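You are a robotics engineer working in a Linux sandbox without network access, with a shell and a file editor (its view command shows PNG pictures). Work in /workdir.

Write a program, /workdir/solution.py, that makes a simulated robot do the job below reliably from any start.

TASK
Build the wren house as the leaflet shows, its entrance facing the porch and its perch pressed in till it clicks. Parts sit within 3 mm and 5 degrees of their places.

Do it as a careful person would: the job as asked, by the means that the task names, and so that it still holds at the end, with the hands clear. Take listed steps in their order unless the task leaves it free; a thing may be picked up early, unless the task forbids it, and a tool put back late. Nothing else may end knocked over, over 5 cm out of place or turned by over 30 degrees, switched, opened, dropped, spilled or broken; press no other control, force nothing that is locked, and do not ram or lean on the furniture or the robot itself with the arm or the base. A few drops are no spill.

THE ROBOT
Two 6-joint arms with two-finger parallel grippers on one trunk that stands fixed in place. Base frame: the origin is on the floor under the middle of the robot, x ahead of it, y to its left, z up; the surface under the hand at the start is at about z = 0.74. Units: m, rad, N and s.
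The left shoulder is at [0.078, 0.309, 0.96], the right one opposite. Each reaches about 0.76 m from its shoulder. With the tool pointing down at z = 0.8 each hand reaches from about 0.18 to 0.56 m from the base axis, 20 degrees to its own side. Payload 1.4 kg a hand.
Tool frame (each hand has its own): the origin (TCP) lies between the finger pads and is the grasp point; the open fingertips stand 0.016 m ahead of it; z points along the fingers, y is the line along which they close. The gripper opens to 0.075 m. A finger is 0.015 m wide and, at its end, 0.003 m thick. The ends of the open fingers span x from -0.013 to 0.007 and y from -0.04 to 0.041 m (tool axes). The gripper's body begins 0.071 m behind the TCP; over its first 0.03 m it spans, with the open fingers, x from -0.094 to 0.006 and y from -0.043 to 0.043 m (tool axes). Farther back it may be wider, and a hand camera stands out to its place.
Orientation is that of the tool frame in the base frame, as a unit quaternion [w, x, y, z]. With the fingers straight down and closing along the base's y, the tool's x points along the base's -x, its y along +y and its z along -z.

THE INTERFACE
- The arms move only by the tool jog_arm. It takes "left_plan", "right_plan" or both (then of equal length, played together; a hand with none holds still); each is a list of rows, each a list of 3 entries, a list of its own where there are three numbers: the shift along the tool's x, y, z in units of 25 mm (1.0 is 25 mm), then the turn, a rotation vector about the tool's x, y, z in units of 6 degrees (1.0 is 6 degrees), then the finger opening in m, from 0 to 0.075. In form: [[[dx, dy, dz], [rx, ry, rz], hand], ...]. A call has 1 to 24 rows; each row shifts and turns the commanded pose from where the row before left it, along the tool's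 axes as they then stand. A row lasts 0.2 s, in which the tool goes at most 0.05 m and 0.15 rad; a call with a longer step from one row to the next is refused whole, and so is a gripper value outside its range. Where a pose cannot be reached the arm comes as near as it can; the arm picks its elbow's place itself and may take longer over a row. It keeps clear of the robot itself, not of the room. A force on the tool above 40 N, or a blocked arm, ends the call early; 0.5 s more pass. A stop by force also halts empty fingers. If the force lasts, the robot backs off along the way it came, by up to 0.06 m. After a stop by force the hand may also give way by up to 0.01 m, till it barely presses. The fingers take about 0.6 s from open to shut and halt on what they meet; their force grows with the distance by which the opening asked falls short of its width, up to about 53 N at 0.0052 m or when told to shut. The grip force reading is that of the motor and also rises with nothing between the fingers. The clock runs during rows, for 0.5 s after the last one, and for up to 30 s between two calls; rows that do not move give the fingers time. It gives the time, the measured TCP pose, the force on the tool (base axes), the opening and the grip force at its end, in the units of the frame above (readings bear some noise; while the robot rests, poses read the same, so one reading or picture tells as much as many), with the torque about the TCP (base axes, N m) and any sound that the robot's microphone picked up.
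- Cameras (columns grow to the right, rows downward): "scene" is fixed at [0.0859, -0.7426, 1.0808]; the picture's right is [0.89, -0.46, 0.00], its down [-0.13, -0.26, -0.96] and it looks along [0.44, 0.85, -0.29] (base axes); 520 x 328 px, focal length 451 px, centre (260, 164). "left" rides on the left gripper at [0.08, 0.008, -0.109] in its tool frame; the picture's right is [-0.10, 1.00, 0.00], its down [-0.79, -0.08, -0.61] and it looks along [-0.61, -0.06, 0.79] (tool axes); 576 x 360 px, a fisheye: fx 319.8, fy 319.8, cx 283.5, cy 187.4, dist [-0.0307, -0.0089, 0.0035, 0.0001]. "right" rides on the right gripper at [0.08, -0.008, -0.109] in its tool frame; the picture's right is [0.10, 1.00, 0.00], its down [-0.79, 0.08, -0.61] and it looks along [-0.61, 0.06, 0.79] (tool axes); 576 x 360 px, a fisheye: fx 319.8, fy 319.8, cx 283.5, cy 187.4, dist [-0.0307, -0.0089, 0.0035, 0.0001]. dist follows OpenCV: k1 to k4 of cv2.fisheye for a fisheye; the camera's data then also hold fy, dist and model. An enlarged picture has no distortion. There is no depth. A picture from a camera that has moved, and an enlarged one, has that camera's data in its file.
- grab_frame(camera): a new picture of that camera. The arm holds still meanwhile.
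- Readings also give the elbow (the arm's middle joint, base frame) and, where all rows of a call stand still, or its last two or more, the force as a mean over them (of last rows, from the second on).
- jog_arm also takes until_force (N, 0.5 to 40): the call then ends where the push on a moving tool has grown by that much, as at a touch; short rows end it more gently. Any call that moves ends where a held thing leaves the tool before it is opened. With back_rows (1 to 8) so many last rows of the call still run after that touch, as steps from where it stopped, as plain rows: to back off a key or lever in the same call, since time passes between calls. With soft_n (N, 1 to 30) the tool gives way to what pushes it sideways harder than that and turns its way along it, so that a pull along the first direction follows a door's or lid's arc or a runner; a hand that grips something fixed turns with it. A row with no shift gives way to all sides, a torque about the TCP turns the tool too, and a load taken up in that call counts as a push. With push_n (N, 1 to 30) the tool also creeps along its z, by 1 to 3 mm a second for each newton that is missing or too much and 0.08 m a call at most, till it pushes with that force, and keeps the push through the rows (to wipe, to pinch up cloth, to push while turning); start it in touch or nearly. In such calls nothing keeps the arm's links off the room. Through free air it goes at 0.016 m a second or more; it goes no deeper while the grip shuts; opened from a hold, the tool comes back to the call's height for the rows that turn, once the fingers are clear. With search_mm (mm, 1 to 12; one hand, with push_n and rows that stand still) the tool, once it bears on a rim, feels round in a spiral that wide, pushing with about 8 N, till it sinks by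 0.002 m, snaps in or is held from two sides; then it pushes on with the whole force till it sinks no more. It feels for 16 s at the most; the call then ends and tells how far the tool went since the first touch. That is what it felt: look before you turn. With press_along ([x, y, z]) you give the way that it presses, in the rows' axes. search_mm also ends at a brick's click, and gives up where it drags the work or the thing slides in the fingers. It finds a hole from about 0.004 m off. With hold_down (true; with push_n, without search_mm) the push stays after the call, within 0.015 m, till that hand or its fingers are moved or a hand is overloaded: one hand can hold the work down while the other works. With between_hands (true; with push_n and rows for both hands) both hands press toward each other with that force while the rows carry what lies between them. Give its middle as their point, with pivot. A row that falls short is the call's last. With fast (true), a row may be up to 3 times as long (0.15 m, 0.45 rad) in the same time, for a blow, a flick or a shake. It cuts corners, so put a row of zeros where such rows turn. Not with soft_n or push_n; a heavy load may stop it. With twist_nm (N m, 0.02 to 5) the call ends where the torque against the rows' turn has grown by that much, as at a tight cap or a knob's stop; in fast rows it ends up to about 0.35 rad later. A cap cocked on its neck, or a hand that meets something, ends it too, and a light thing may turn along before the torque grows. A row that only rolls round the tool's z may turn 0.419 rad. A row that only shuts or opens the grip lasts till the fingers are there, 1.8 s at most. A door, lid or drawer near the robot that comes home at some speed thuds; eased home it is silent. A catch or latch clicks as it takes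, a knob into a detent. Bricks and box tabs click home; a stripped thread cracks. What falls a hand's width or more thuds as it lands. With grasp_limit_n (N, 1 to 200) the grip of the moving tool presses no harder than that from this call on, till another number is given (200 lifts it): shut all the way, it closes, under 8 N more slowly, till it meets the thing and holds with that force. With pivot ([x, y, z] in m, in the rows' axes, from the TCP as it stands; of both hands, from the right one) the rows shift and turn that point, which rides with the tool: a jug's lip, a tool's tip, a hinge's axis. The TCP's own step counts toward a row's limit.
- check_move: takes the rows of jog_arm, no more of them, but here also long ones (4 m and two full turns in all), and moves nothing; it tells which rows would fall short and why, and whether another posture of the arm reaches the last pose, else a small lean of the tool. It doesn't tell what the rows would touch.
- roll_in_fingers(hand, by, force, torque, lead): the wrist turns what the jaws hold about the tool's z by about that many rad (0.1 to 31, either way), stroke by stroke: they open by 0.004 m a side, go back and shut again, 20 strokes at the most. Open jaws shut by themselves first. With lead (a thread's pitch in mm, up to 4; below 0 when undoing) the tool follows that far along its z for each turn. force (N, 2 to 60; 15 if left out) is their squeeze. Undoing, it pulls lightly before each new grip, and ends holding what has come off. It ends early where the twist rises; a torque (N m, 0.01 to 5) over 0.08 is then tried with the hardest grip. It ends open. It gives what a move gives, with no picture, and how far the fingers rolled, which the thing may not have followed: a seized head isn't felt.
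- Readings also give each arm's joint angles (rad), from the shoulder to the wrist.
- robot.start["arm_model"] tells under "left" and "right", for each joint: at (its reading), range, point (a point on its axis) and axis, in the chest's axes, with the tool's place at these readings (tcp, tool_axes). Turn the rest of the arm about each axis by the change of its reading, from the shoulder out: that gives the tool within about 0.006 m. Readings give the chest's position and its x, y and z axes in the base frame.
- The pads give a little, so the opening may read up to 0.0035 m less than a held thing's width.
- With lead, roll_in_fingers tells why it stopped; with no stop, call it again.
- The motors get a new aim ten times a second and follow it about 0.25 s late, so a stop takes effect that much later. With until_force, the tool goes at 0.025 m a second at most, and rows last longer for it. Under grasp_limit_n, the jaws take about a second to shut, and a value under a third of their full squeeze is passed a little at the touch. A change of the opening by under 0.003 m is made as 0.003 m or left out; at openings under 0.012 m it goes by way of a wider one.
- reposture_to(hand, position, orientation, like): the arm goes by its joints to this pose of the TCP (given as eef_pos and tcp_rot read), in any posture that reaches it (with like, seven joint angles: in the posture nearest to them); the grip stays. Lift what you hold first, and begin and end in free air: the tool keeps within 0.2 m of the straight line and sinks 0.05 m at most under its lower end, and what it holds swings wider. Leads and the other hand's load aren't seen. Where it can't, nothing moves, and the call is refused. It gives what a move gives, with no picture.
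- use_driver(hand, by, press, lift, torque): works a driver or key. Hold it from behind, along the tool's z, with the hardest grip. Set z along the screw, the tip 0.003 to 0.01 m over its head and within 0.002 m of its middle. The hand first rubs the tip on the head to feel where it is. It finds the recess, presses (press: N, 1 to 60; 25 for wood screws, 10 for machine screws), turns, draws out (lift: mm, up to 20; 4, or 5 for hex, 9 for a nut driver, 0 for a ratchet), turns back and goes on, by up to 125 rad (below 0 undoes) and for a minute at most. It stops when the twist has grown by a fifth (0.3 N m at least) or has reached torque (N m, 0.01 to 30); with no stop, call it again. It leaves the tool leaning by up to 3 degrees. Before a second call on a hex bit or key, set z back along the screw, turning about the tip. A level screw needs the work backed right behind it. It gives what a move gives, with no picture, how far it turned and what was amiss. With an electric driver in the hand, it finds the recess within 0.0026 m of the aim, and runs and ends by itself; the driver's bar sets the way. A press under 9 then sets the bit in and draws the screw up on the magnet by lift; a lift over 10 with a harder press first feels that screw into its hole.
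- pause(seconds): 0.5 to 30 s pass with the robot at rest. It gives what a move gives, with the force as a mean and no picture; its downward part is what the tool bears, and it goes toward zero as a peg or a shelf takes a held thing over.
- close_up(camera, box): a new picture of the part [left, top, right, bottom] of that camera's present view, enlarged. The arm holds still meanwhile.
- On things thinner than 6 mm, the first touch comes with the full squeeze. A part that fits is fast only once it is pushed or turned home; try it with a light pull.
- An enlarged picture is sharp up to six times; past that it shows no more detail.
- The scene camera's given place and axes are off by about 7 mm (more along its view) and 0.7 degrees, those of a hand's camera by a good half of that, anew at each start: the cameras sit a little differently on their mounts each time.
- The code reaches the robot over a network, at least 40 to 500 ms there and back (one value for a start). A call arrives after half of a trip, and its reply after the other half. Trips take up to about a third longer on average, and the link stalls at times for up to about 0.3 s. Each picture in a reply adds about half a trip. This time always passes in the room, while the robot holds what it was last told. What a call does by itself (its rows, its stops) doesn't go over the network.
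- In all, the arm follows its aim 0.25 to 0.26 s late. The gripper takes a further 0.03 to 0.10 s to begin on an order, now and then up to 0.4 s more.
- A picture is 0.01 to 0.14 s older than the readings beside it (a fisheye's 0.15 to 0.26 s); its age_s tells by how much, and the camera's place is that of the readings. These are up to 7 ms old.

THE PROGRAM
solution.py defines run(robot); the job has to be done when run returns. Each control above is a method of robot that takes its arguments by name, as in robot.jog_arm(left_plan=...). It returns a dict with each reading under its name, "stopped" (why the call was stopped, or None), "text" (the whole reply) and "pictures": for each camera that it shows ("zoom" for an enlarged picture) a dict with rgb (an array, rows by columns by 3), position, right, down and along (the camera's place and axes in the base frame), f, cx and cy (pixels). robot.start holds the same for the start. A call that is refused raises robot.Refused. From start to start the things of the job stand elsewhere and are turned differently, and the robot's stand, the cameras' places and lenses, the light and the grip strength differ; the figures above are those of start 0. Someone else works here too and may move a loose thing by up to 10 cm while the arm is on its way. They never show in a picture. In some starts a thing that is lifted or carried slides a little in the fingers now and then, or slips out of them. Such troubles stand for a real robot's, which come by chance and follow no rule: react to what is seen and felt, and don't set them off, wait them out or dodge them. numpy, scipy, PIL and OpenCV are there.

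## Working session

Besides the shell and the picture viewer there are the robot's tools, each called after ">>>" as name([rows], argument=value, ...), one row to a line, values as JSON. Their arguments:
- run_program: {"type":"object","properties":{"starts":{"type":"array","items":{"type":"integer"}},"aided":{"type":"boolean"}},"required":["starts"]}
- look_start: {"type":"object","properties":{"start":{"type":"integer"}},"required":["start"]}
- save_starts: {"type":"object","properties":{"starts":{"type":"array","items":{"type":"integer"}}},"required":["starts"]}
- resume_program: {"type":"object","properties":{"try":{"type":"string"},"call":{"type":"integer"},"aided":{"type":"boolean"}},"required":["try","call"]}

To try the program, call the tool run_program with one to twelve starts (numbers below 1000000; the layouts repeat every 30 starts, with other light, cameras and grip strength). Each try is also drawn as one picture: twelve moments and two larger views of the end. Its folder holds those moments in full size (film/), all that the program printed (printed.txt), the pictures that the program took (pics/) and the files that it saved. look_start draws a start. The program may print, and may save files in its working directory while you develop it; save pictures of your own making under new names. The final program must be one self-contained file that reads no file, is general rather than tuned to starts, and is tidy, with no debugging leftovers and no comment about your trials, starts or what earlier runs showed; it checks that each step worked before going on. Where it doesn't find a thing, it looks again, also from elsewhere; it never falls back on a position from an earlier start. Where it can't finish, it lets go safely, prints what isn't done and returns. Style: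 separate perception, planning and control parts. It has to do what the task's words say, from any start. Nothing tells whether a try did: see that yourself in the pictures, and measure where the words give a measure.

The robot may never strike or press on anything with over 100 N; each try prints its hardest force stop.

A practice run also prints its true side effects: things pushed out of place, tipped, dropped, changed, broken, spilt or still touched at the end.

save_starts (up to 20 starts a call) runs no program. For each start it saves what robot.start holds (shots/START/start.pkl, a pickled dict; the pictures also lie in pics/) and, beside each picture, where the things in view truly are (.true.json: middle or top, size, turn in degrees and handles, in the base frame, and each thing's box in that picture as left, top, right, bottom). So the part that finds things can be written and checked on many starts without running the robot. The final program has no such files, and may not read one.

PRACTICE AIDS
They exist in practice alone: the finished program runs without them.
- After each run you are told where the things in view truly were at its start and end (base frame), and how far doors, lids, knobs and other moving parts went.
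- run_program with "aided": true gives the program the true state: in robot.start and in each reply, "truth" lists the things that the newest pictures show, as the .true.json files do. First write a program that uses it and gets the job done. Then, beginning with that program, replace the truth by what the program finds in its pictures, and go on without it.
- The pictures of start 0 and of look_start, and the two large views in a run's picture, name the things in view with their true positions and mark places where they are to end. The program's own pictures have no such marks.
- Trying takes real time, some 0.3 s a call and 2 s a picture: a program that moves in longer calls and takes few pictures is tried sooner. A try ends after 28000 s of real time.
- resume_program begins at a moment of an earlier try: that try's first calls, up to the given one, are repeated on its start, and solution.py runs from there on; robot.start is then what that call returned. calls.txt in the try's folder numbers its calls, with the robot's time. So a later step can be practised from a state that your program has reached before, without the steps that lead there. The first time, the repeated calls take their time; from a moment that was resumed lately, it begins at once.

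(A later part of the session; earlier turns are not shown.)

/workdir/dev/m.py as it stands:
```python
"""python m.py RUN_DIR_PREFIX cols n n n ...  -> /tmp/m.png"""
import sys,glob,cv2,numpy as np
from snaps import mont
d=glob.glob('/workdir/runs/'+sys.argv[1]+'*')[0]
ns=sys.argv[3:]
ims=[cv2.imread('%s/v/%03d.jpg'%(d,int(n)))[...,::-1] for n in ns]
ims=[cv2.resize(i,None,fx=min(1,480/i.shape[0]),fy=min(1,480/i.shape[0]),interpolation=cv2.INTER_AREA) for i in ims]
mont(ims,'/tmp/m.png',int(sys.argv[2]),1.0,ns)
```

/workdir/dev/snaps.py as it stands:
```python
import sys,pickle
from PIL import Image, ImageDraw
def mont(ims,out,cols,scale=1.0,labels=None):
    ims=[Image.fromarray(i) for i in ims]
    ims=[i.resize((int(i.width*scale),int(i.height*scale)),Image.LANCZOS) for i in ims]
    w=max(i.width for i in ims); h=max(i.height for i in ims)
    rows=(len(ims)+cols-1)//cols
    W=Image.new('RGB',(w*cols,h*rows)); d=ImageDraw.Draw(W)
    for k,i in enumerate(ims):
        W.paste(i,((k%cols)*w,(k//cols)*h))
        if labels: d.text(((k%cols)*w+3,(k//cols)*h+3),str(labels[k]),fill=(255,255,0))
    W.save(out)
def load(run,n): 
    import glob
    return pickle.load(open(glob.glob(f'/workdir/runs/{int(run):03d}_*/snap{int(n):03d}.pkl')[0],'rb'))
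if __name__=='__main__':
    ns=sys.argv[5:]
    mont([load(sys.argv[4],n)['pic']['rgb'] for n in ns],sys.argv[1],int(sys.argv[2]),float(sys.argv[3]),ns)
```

```bash
cd /workdir/runs; tac 022_start102/log.txt | sed '/DELIVER perch/q' | tac | cut -c1-120 | sed 's/  */ /g; s/\[ /[/g' | grep -v "sight floor" | head -120
```

```text
 373.7 #266 DELIVER perch
 l p[274.7 -108.9 919.8] lag[271.9 38.9 47.8 -28.8 -29.5 115.3] F[1. -1.7 0.8] gap 10.8 
 l p[510.3 136.2 975.6] lag[45.3 -139.5 -140.7 19.7 -21.4 9.8] F[1.5 -0.5 0.5] gap 10.8 
 l p[401.7 114.9 804.9] lag[-3. -0.4 -0.3 0.4 0.1 -0.2] F[-2. -0.6 0. ] gap 10.8 
 v089l sight perch ok 0.99/82 [1.9 0. -0.7 0. -0.2 0. ] s2
 391.1 #271 WATCH perch
 r p[246. -413.4 1004.3] lag[1.5 -0.5 0.2 0.1 0.2 -0. ] F[0.5 0. 0.1] gap 74.9 
 r p[302.6 11.2 996.1] lag[1.3 -0.3 0.8 -0.2 0. 0. ] F[-0.7 -1.1 0.2] gap 74.9 
 v093l sight perch ok 0.98/82 [0.1 -0.1 -0.4 0. 0. -0.1] s0
 l p[398. 104.4 806.9] lag[-0.6 0.5 0.3 0.2 0.2 0.2] F[1.5 0.3 -1. ] gap 10.8 
 398.9 #278 INSERT 
 v097l sight perch ok 0.98/81 [0. 0. -0.2 0. 0.1 -0. ] s0
 l p[399.5 100.4 809.1] lag[0.5 -2.7 -0.6 0.1 0.1 0.4] F[-0.6 1.9 -0.8] gap 10.8 
 l p[397.8 100.1 807.7] lag[0.4 -0.8 0.6 -0.1 -0.2 -0.2] F[1.5 0.3 -0.2] gap 10.8 
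 l p[396.9 100.4 808.3] lag[0.8 -0. -0.1 0. 0.1 -0. ] F[0.4 0.2 -1.3] gap 10.8 
 l p[395.9 95.9 806.9] lag[-2.7 0.3 -1.1 0.1 -0.6 0. ] F[1.8 2.7 -0.4] gap 10.8 U 
 v101l sight perch ok 0.94/64 [0. 0. -0.1 0. -0.2 0.1] s0
 => depth 0.2 of 9 offsets [-8.8 -1.6 -1.1]
 l p[395.5 99.2 808.3] lag[1.7 0.8 0.6 0.1 0.3 -0.2] F[-0.2 0. -0.8] gap 10.8 
 v105l sight perch ok 0.94/78 [-0. -0. -0.2 -0. 0.3 -0.1] s0
 l p[398.1 99. 809.4] lag[0.8 -1.7 -0.7 -0. 0.2 0.1] F[-0.2 -0.6 -0.8] gap 10.8 
 l p[397.5 99.7 808.7] lag[0.1 -0.9 -0.6 -0.2 -0.1 -0. ] F[1. 0. -0.4] gap 10.8 
 l p[396.2 99.5 808.1] lag[0.3 0.5 -0.1 0.1 0.2 0. ] F[0.3 0.2 -1.1] gap 10.8 
 l p[394.7 94. 806.9] lag[-2.2 0.9 -0.6 -0.2 -0.7 0.1] F[1.4 3.8 0. ] gap 10.8 U 
 v109l sight perch ok 0.95/63 [0. 0. -0. -0. -0.2 0.1] s0
 => depth 0.5 of 9 offsets [-8.5 -3.1 -0.6]
 l p[397.2 96.7 809. ] lag[2. -0.9 0.6 0.4 0.4 0.1] F[-1.5 -0.6 0.4] gap 10.8 
 v113l sight perch ok 0.89/75 [-0. 0. 0. -0. 0. -0.] s0
 l p[399.3 96.6 811.2] lag[0.5 -2.7 -1.1 -0. -0. 0.2] F[-0.7 0.2 0. ] gap 10.8 
 l p[397.3 96.8 809.6] lag[0.1 -0.3 -0.1 -0.2 0. 0.1] F[0.6 0.1 1.1] gap 10.8 
 l p[396.6 90. 808. ] lag[-2. -0.8 0.6 -0.1 -0.5 -0.2] F[2.5 2.3 0.6] gap 10.8 U 
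 v117l sight perch ok 0.99/66 [0. 0. 0. -0. -0.2 0.1] s0
 => depth 0.5 of 9 offsets [-8.5 -0.5 -0.8]
 l p[396.7 93.5 807.4] lag[0.7 -0.3 1.6 -0.1 0.1 0.1] F[-0.7 -0.1 1.1] gap 10.8 
 v121l sight perch ok 0.89/75 [-0. 0. 0. -0. -0. 0.] s0
 l p[397.5 93.9 807.2] lag[-0.4 -1.6 -0.4 0.2 0. 0.2] F[-1. 0.5 0.7] gap 10.8 
 l p[393.4 94.5 805. ] lag[-0.8 2.9 0.8 -0.1 0. -0.3] F[1.4 0.1 -0.9] gap 10.8 
 l p[396.4 93.9 808.2] lag[0.5 -0.8 -1.2 -0.1 -0. 0.4] F[-0.5 0.3 -0.3] gap 10.8 
 l p[395.1 93.5 807.3] lag[0.8 0.5 -0.3 -0. 0.2 -0.3] F[-0.3 0.2 0.3] gap 10.8 
 l p[395.8 93.7 806.7] lag[-0. 0. 0.1 -0.3 0. 0.2] F[-0.3 0.9 1.6] gap 10.8 
 l p[394.2 87.4 806.4] lag[-1.3 0.2 -0.6 0.3 -0.5 0.1] F[1.6 3. -0.7] gap 10.8 U 
 v125l sight perch ok 0.97/62 [0. -0. 0. -0. -0.1 0. ] s0
 => depth 0.5 of 9 offsets [-8.5 -3.1 -1.3]
 l p[396.6 90. 809.5] lag[2.3 -1. 0.4 -0. 0.1 0.1] F[0. -0.9 0.3] gap 10.8 
 v129l sight perch ok 0.83/70 [-0. 0. -0. -0. 0.1 -0. ] s0
 l p[399.4 90. 808.2] lag[-0.2 -2.2 -0. 0.3 0.2 0.4] F[-0.8 0.4 0.1] gap 10.8 
 l p[397. 91.2 807.2] lag[-0.9 0.5 -0.2 -0.3 -0.1 -0.2] F[-1.7 -0.5 -0.4] gap 10.8 
 l p[397.5 89.7 808.1] lag[0.5 -0.5 0.1 0.1 0. 0. ] F[-0.5 1.4 -0.2] gap 10.8 
 l p[396.1 85.1 807.6] lag[-2.2 -0.1 -1.5 -0.1 -0.1 0.1] F[2.1 3. 0.3] gap 10.8 U 
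 v133l sight perch ok 0.94/63 [0. -0. -0. -0. -0.1 0. ] s0
 => depth 0.5 of 9 offsets [-8.5 -0.8 -1.1]
 l p[395.7 87.7 809.5] lag[2.7 -0.6 0.6 0.1 0.1 0.1] F[0. 0.4 0. ] gap 10.8 
 v137l sight perch ok 0.88/68 [0. 0. 0.1 -0. -0.1 0. ] s0
 l p[396.6 88.6 809. ] lag[-0.2 -2.1 -0.1 0.1 0. 0.5] F[-2.5 0.2 1.5] gap 10.8 
 l p[394.1 89.1 807.8] lag[-0.4 0.8 0.5 0.1 0. -0. ] F[0.7 0.6 -0.7] gap 10.8 
 l p[394.6 89. 808.5] lag[-0.1 0. -0. 0. 0. -0. ] F[0.3 -0.3 -0.4] gap 10.8 
 l p[393.9 83.4 808. ] lag[-2.4 -0.5 -1. -0.1 -0.3 -0.1] F[0. 2.1 0.1] gap 10.8 U 
 v141l sight perch ok 0.95/59 [0. -0. -0. -0. -0. 0.] s0
 => depth 0.6 of 9 offsets [-8.4 -2. 0.3]
 l p[394.6 85.6 808.3] lag[2.2 0.4 1.4 -0.2 0.2 0.2] F[0.1 0.1 1.3] gap 10.8 
 v145l sight perch ok 0.88/67 [0. 0. 0. -0. -0.1 0. ] s0
 l p[398.5 86.2 809.7] lag[-0.2 -1.3 -0.3 0.2 0.1 0.1] F[-1. -0.5 0.1] gap 10.8 
 l p[397.2 86.4 808.9] lag[-0.4 0.2 0.1 0. 0.1 -0.2] F[1.2 0.1 -0.6] gap 10.8 
 l p[396. 79.5 808.6] lag[-1.4 -0.2 -0.2 0.1 -0.5 0.2] F[1. 0.9 -1. ] gap 10.8 U 
 => depth 4.5 of 9 offsets [-4.5 0.6 -0.9]
 450.2 #368 PRESS_PERCH 
 r p[302.2 11.9 995.2] lag[0.6 0.6 -0.1 -0.1 0. -0.1] F[-0.5 -0.3 -0.1] gap 0.0 
 r p[354.2 -98.7 802.9] lag[-0.1 1. -2. 0.4 -0.3 0.4] F[0.1 -0.1 -0.1] gap 0.0 
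 r p[356.5 -75.2 799.6] lag[2. -0.7 1. -0.1 0. 0.1] F[0.3 -1. 1.2] gap 0.0 
 r p[360.6 -71.8 800.8] lag[-1.3 0.7 0.9 -0.1 -0.1 -0.3] F[-1.4 -1.7 0. ] gap 0.0 
 l p[394.4 74.3 811.2] lag[5.8 -0.6 1.3 -0.4 0.7 0. ] F[3.9 13.1 -2.6] gap 10.8 
 r p[361.7 -69.3 801.9] lag[-0.4 1.9 2.2 -0.6 -0. -0.7] F[-3.8 -14.1 -0.2] gap 0.0 
 l p[393.2 71.6 811. ] lag[2.3 0.5 1.8 0.3 0.4 0. ] F[6. 22.1 -1.7] gap 10.8 heard: snap
 r p[362.5 -68.8 801.6] lag[-0.7 0. 0.7 0.2 0.4 0.2] F[-7.4 -21.7 -1.8] gap 0.0 heard: snap
 l p[395.1 76.9 809.6] lag[-5.4 -0.1 -2.2 -0.3 -1. -0.4] F[-0.1 -0.3 -1.8] gap 10.8 
 r p[360.1 -69.6 800.1] lag[2.2 -1.9 -0.7 0.4 -0. 0.6] F[-0.4 -0.7 0.6] gap 0.0 
 467.0 #376 WITHDRAW right
 r p[355. -94.8 811.2] lag[-0.9 1.7 0. -0.3 -0.3 -0.1] F[0.5 -0.1 -0.6] gap 0.0 
 468.4 #377 RELEASE perch
 l p[395.8 77.2 810. ] lag[-0.3 -0.7 -0.4 0. -0.1 0.2] F[0.8 -0.4 -1. ] gap 24.7 
 469.4 #378 WITHDRAW left
 l p[393.6 98.9 839.1] lag[1.2 0.4 -0.3 0.3 0.6 0. ] F[0.2 -0.9 -1.4] gap 24.7 
 471.1 #379 CHECK perch 
 v152l sight perch ok 1.00/85 [-2.9 0.5 -0. -0. 0.3 0.2] s2
 => placed perch [0.6 0.5 -0. -0. 0.1 -0.1]
 471.1 #381 WITHDRAW left
 l p[393.5 98.8 839.2] lag[0.3 -1.6 -0.6 0.1 -0. 0.1] F[0.4 -0.1 -0.7] gap 24.7 
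 l p[247.8 410.2 1006.1] lag[-2.2 0.3 -1.1 0.1 -0.3 0.2] F[0.7 -0.3 -0.5] gap 24.7 
 476.5 #383 WITHDRAW right
 r p[354.9 -95.1 811.4] lag[0. -0. -0. 0. 0. 0.] F[0.5 0.8 -0.9] gap 0.0 
 r p[248.5 -412.7 1004.7] lag[-3.4 -2.5 0.3 0.2 -0.1 -0.3] F[-0.7 0.3 -1.6] gap 0.0 
errors {'left': array([-2.1, 0.4, -0.1, 2.4, -0.2, 2.5, 0. , 0. , 0. , 1. , 1. , 0. ]), 'right': array([2. , 
```

```bash
cd /workdir/dev; python m.py 022_start102 3 94 95 96 97 101 109
```

```text
(no output)
```

View /tmp/m.png

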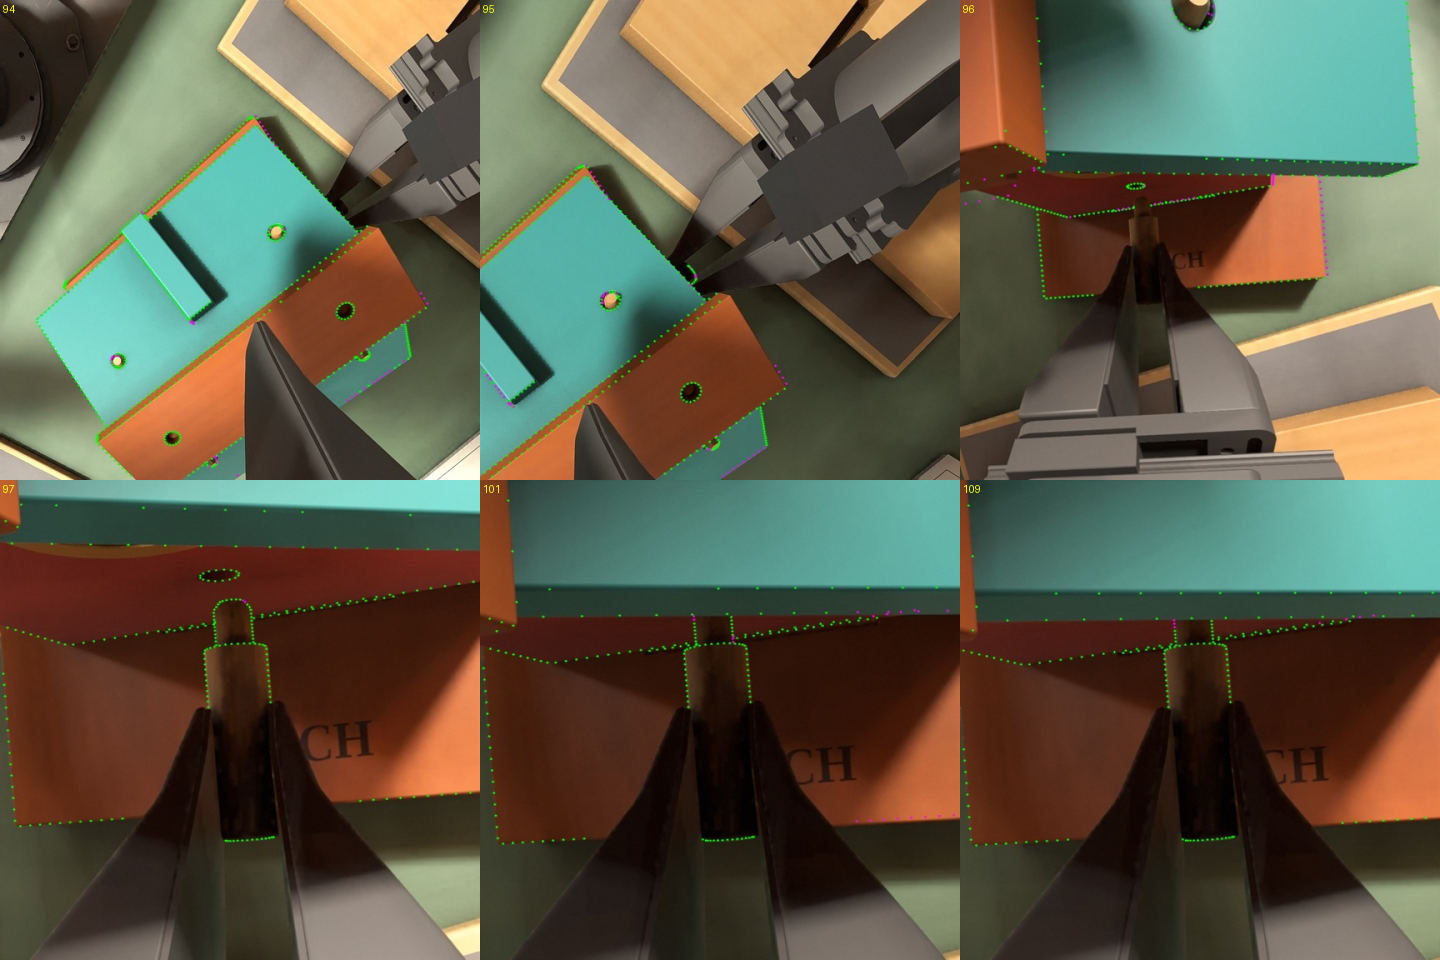

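```bash
cd /workdir/runs; tac 022_start102/log.txt | sed '/INSERT/q' | tac | cut -c1-120 | sed 's/  */ /g; s/\[ /[/g' | grep -v "sight perch" | head -64
```

```text
 398.9 #278 INSERT 
 v094r sight floor ok 0.87/443 [-0. -0.1 0.1 -0. 0. -0. ] s1
 v095r sight floor ok 0.81/211 [0. 0.1 0.1 -0. -0. 0. ] s1
 v096l sight floor ok 0.81/193 [-0.1 0.1 0.2 0. 0. 0. ] s1
 v097l sight floor ok 1.00/129 [-0.2 0.1 0. 0. 0. 0.1] s0
 l p[399.5 100.4 809.1] lag[0.5 -2.7 -0.6 0.1 0.1 0.4] F[-0.6 1.9 -0.8] gap 10.8 
 l p[397.8 100.1 807.7] lag[0.4 -0.8 0.6 -0.1 -0.2 -0.2] F[1.5 0.3 -0.2] gap 10.8 
 l p[396.9 100.4 808.3] lag[0.8 -0. -0.1 0. 0.1 -0. ] F[0.4 0.2 -1.3] gap 10.8 
 l p[395.9 95.9 806.9] lag[-2.7 0.3 -1.1 0.1 -0.6 0. ] F[1.8 2.7 -0.4] gap 10.8 U 
 v098r sight floor ok 0.86/425 [-0.1 2.6 0.1 -0. 0. -0. ] s2
 v099r sight floor ok 0.88/224 [0.1 0.1 0.1 -0. 0. 0. ] s2
 v100l sight floor ok 0.76/159 [-0. 0. -0.2 -0.1 -0. 0.1] s12
 v101l sight floor ok 0.85/94 [-0.3 0.3 0. -0. -0. 0.2] s3
 => depth 0.2 of 9 offsets [-8.8 -1.6 -1.1]
 l p[395.5 99.2 808.3] lag[1.7 0.8 0.6 0.1 0.3 -0.2] F[-0.2 0. -0.8] gap 10.8 
 v102r sight floor ok 0.85/433 [0.1 -1.3 0. -0. 0. -0.2] s31
 v103r sight floor ok 0.82/216 [0. -0.4 0. 0. 0. -0. ] s1
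 v104l sight floor ok 0.80/175 [-0.2 -0.7 -0.1 0. 0. -0. ] s12
 v105l sight floor ok 0.88/99 [-0.1 -0. 0.1 0. -0. 0.1] s1
 l p[398.1 99. 809.4] lag[0.8 -1.7 -0.7 -0. 0.2 0.1] F[-0.2 -0.6 -0.8] gap 10.8 
 l p[397.5 99.7 808.7] lag[0.1 -0.9 -0.6 -0.2 -0.1 -0. ] F[1. 0. -0.4] gap 10.8 
 l p[396.2 99.5 808.1] lag[0.3 0.5 -0.1 0.1 0.2 0. ] F[0.3 0.2 -1.1] gap 10.8 
 l p[394.7 94. 806.9] lag[-2.2 0.9 -0.6 -0.2 -0.7 0.1] F[1.4 3.8 0. ] gap 10.8 U 
 v106r sight floor ok 0.86/421 [-0.4 3.6 0. 0. 0. -0.1] s2
 v107r sight floor ok 0.86/217 [0. 0.2 0. -0. 0. 0. ] s1
 v108l sight floor ok 0.79/163 [0.1 -0.4 -0.1 -0.1 0. 0. ] s4
 v109l sight floor ok 0.96/97 [-0.1 0.1 0. -0. 0. 0. ] s2
 => depth 0.5 of 9 offsets [-8.5 -3.1 -0.6]
 l p[397.2 96.7 809. ] lag[2. -0.9 0.6 0.4 0.4 0.1] F[-1.5 -0.6 0.4] gap 10.8 
 v110r sight floor ok 0.81/411 [0. -0.8 0. -0. 0. -0.1] s14
 v111r sight floor ok 0.79/208 [0. -0.3 0. 0. 0. 0. ] s1
 v112l sight floor ok 0.72/162 [-0.3 -0.6 -0.1 0. 0.1 -0.1] s10
 v113l sight floor ok 0.85/106 [-0.1 0. 0.1 0. -0. 0.1] s1
 l p[399.3 96.6 811.2] lag[0.5 -2.7 -1.1 -0. -0. 0.2] F[-0.7 0.2 0. ] gap 10.8 
 l p[397.3 96.8 809.6] lag[0.1 -0.3 -0.1 -0.2 0. 0.1] F[0.6 0.1 1.1] gap 10.8 
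 l p[396.6 90. 808. ] lag[-2. -0.8 0.6 -0.1 -0.5 -0.2] F[2.5 2.3 0.6] gap 10.8 U 
 v114r sight floor ok 0.86/427 [-0.2 4.6 0. -0. 0. -0.2] s3
 v115r sight floor ok 0.85/215 [0. 0.1 0. -0. -0. 0. ] s3
 v116l sight floor ok 0.78/163 [-0.1 -0.6 -0.1 -0.1 0. 0.1] s12
 v117l sight floor ok 0.96/107 [-0.2 0.1 0. -0. -0. 0.1] s3
 => depth 0.5 of 9 offsets [-8.5 -0.5 -0.8]
 l p[396.7 93.5 807.4] lag[0.7 -0.3 1.6 -0.1 0.1 0.1] F[-0.7 -0.1 1.1] gap 10.8 
 v118r sight floor ok 0.80/399 [0. -1.1 0.1 -0. 0. -0.1] s22
 v119r sight floor ok 0.81/211 [0. -0.3 0. 0. 0. 0. ] s1
 v120l sight floor ok 0.78/169 [-0.1 -0.7 -0.2 0. 0. -0.1] s23
 v121l sight floor ok 0.82/99 [0. 0.1 0. 0. -0. 0.1] s1
 l p[397.5 93.9 807.2] lag[-0.4 -1.6 -0.4 0.2 0. 0.2] F[-1. 0.5 0.7] gap 10.8 
 l p[393.4 94.5 805. ] lag[-0.8 2.9 0.8 -0.1 0. -0.3] F[1.4 0.1 -0.9] gap 10.8 
 l p[396.4 93.9 808.2] lag[0.5 -0.8 -1.2 -0.1 -0. 0.4] F[-0.5 0.3 -0.3] gap 10.8 
 l p[395.1 93.5 807.3] lag[0.8 0.5 -0.3 -0. 0.2 -0.3] F[-0.3 0.2 0.3] gap 10.8 
 l p[395.8 93.7 806.7] lag[-0. 0. 0.1 -0.3 0. 0.2] F[-0.3 0.9 1.6] gap 10.8 
 l p[394.2 87.4 806.4] lag[-1.3 0.2 -0.6 0.3 -0.5 0.1] F[1.6 3. -0.7] gap 10.8 U 
 v122r sight floor ok 0.85/424 [-0.5 4.1 0. 0. 0. -0.1] s2
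 v123r sight floor ok 0.88/223 [0. 0.1 0. -0. -0. 0.1] s1
 v124l sight floor ok 0.79/159 [-0.2 -0.2 -0.2 -0.1 0.1 -0. ] s2
 v125l sight floor ok 0.96/96 [-0. 0.2 0. -0. 0. 0. ] s1
 => depth 0.5 of 9 offsets [-8.5 -3.1 -1.3]
 l p[396.6 90. 809.5] lag[2.3 -1. 0.4 -0. 0.1 0.1] F[0. -0.9 0.3] gap 10.8 
 v126r sight floor ok 0.80/400 [-0. -1.2 0.1 -0.1 0. -0.1] s16
 v127r sight floor ok 0.78/197 [0. -0.3 0. 0. -0. 0. ] s1
 v128l sight floor ok 0.79/169 [0.1 -0.8 -0. 0.1 0. -0.1] s20
 v129l sight floor ok 0.86/102 [-0. 0.1 0. 0. -0. 0.1] s1
 l p[399.4 90. 808.2] lag[-0.2 -2.2 -0. 0.3 0.2 0.4] F[-0.8 0.4 0.1] gap 10.8 
 l p[397. 91.2 807.2] lag[-0.9 0.5 -0.2 -0.3 -0.1 -0.2] F[-1.7 -0.5 -0.4] gap 10.8 
```

```bash
cd /workdir/dev; sed -n '/PRESS_PERCH/,/not seen/p' ../runs/022_start104/log.txt | cut -c1-130 | sed 's/  */ /g' | tail -9;  sed -n '/FIND perch/,/FETCH perch/p' ../runs/022_start98/log.txt | cut -c1-130 | sed 's/  */ /g' | grep -v -E 'sight (rack|tray|floor)'; grep -B4 "otherwise\|not where" ../runs/02[12]_start{91,100,101,123}/log.txt -h | cut -c1-130 | sed 's/  */ /g'; ls ../runs/022_start104/v | tail -8 | tr '\n' ' '
```

```text
 l p[336.5 191.5 812.2] lag[-2. 0.5 0.8 -0.6 -0.5 -0. ] F[-0.4 -0.2 -2. ] gap 0.0 
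 431.1 #271 RELEASE perch
 r p[442.8 47.4 805.7] lag[-0.5 1.6 -1. -0. -0.1 -0.3] F[-1.6 -0.7 -0.4] gap 24.4 
 432.2 #272 WITHDRAW right
 r p[441.9 26.2 833.6] lag[ 1.8 -0.3 1. -0.2 0.3 -0. ] F[ 1.8 0.6 -1. ] gap 24.4 
 433.8 #273 CHECK perch 
 v094r sight floor ok 0.91/181 [ 0.5 -3.4 0.9 0.1 -0.4 -1. ] s10
 v095r sight floor ok 0.94/62 [-0.2 0.1 0. 0. 0. 0.1] s1
!! the perch is not seen where it should be
 295.6 #234 FIND perch
 r p[ 245.2 -409. 1007. ] lag[-0. 1. -2. -0.3 -0.2 0.2] F[ 1.9 -0.5 0.7] gap 58.9 
 l p[345.5 130.4 980.7] lag[-0.3 0.2 -0.6 -0.2 0.3 0.4] F[ 0.9 -0.2 0.1] gap 74.5 
 v079l search perch FAIL 0.26/27 
 l p[394.5 340.2 981. ] lag[ 0.8 -0.2 -0.6 -0.1 0.2 0. ] F[-1.8 0. -1.4] gap 74.5 
 l p[251.6 341.2 993.4] lag[-1.1 1.3 1.5 0.1 -0.4 0. ] F[ 1.1 -0.9 1.1] gap 74.5 
 r p[329.1 -40.4 952.5] lag[ 1. 0.3 2.5 -0.2 0.1 -0. ] F[-1.1 -1.3 -0.1] gap 58.9 
 r p[329.2 -40.2 952.1] lag[-0.3 0.1 0.4 0. 0. -0.1] F[-1.9 -1.8 -1. ] gap 74.9 
 r p[ 414.3 -222.2 960.8] lag[ 1.5 -1.1 -0.9 0.1 0.2 0.2] F[-0.7 0.8 -1. ] gap 74.9 
 v083r search perch FAIL 0.92/61 
 r p[ 237.9 -236.3 979.5] lag[-3.1 3.7 0.3 -0.3 -0.3 0. ] F[1.8 0.7 0.5] gap 74.9 
!! the perch is not to be found
 317.1 #248 FIND perch
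 r p[ 245.7 -411.5 1004.1] lag[-0.6 -1.5 1. 0. 0.3 0.3] F[-1.9 0.5 -0.2] gap 74.9 
 l p[343.6 131.3 980.1] lag[ 1.8 0.4 -0.4 -0.5 0. 0. ] F[ 1. -1.1 -0.3] gap 74.5 
 v085l search perch FAIL 0.26/27 
 l p[396.8 340.2 981. ] lag[-1.4 -0.3 -0.6 -0.1 0. 0.3] F[-0.8 0.2 -0.9] gap 74.5 
 l p[252.5 339.4 997.1] lag[-2.1 -0.5 -2.2 -0.3 -0.6 0. ] F[ 1. 0.4 -0.3] gap 74.5 
 r p[325.2 -36.8 956.4] lag[ 1.4 5.6 -1.4 -0.8 -0.5 -0.2] F[-2.4 -1.7 -0.7] gap 74.9 
 r p[ 414.3 -221.6 958.5] lag[ 1.2 -0.5 1.6 0.2 0.3 0.4] F[ 0.8 -0.2 0. ] gap 74.9 
 v089r search perch ok 0.91/62 s-1
 333.4 #259 FETCH perch
 l p[ 245.6 410.3 1007.1] lag[-0.9 0.3 -1.9 -0. -0.2 0.2] F[ 1.3 -0.1 1. ] gap 23.3 
 r p[ 297.4 -114.2 1025.4] lag[-0.2 0.1 0.4 0. 0. -0. ] F[-1.2 -1. -0.9] gap 34.6 
 r p[ 488.6 -354.8 807. ] lag[ 0.2 -1.5 0.6 0. -0.4 0.4] F[-2.8 -0.1 0.5] gap 34.6 
 v048r sight roof panel ok 0.80/186 [-2.5 32.4 1.3 0.2 0. -0.4] s418
!! the roof panel lies otherwise than it seemed
--
 r p[ 318.6 101.9 1045.8] lag[-0.8 -0.1 -1.4 0.1 -0. -0. ] F[-1. -0.8 -1.1] gap 55.8 
 r p[ 411.1 -211.8 803.1] lag[ 6.5 1.6 -1.2 -0. -0.2 -2.7] F[ 1.3 0.3 -1.4] gap 55.8 
 r p[ 409.6 -217.9 800.3] lag[ 0.1 -0.1 0.6 0.1 -0.2 -0. ] F[ 1.4 0.5 -0.6] gap 55.8 
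 v072r sight perch ok 1.00/119 [ -27.9 -2.5 0.3 0. 0. -174.9] s11439
!! the perch lies otherwise than it seemed
--
 l p[ 244.1 410.2 1001.1] lag[0.5 0.4 3.9 0.4 0.5 0.1] F[-0.2 0. 0.5] gap 74.8 
 r p[351.9 19. 942.7] lag[-1.2 0.4 -2.8 0. 0.1 0.2] F[-1.3 -1.4 -0.5] gap 26.0 
 r p[ 356.6 -383.3 803.3] lag[ 2.2 -1.2 0.6 0.2 0.2 0.1] F[ 0.9 -0.2 0.3] gap 26.0 
 v079r sight perch ok 0.97/119 [ -29.8 0.1 -0. -0. 0. -173.7] s10283
!! the perch lies otherwise than it seemed
--
 r p[ 526.3 -364.2 814.7] lag[-0.5 -0.5 -0.3 -0.1 -0.2 0. ] F[ 0.6 0.3 -0.3] gap 75.1 
 v057r sight roof panel ok 0.83/176 [ 0.2 1.4 -1.8 0.6 -0.3 -0.6] s7
 r p[ 525.6 -363.4 780.5] lag[-1.2 -0.1 -0.2 0.1 0.1 0.2] F[0.6 0.3 0.6] gap 75.1 
 v058r sight roof panel FAIL 0.23/42 
!! the roof panel is not where it was
095.jpg 095_sight_0.pkl 095_sight_11.pkl 096.jpg 096_search_11.pkl 096_sight_0.pkl 096_sight_1.pkl 096_sight_2.pkl 
```

```bash
cd /workdir/dev; python - <<'E'
import cv2,numpy as np
ims=[cv2.imread('/workdir/runs/%s/v/%03d.jpg'%a) for a in (('022_start104',95),('022_start104',96),('022_start98',83),('022_start123',58))]
ims=[cv2.resize(i,None,fx=400/i.shape[0],fy=400/i.shape[0]) for i in ims]
r=[np.hstack(ims[:2]),np.hstack(ims[2:])]; w=max(x.shape[1] for x in r)
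cv2.imwrite('/tmp/m.png',np.vstack([np.pad(x,((0,0),(0,w-x.shape[1]),(0,0))) for x in r]))
E
grep -A6 "!! the perch is not seen" ../runs/022_start104/log.txt | cut -c1-130
```

```text
!! the perch is not seen where it should be
 433.8 #275 FIND perch
         v096r sight floor ok 0.92/261 [-0.   0.  -0.1 -0.  -0.   0.1] s1
         v096r search perch ok 0.71/82 [-120.9  139.4   23.7   28.2  -10.6   42.2] s-1
 433.8 #276 FETCH perch
!! no grip on the perch leads to its place
 433.8 #276 FETCH perch
```

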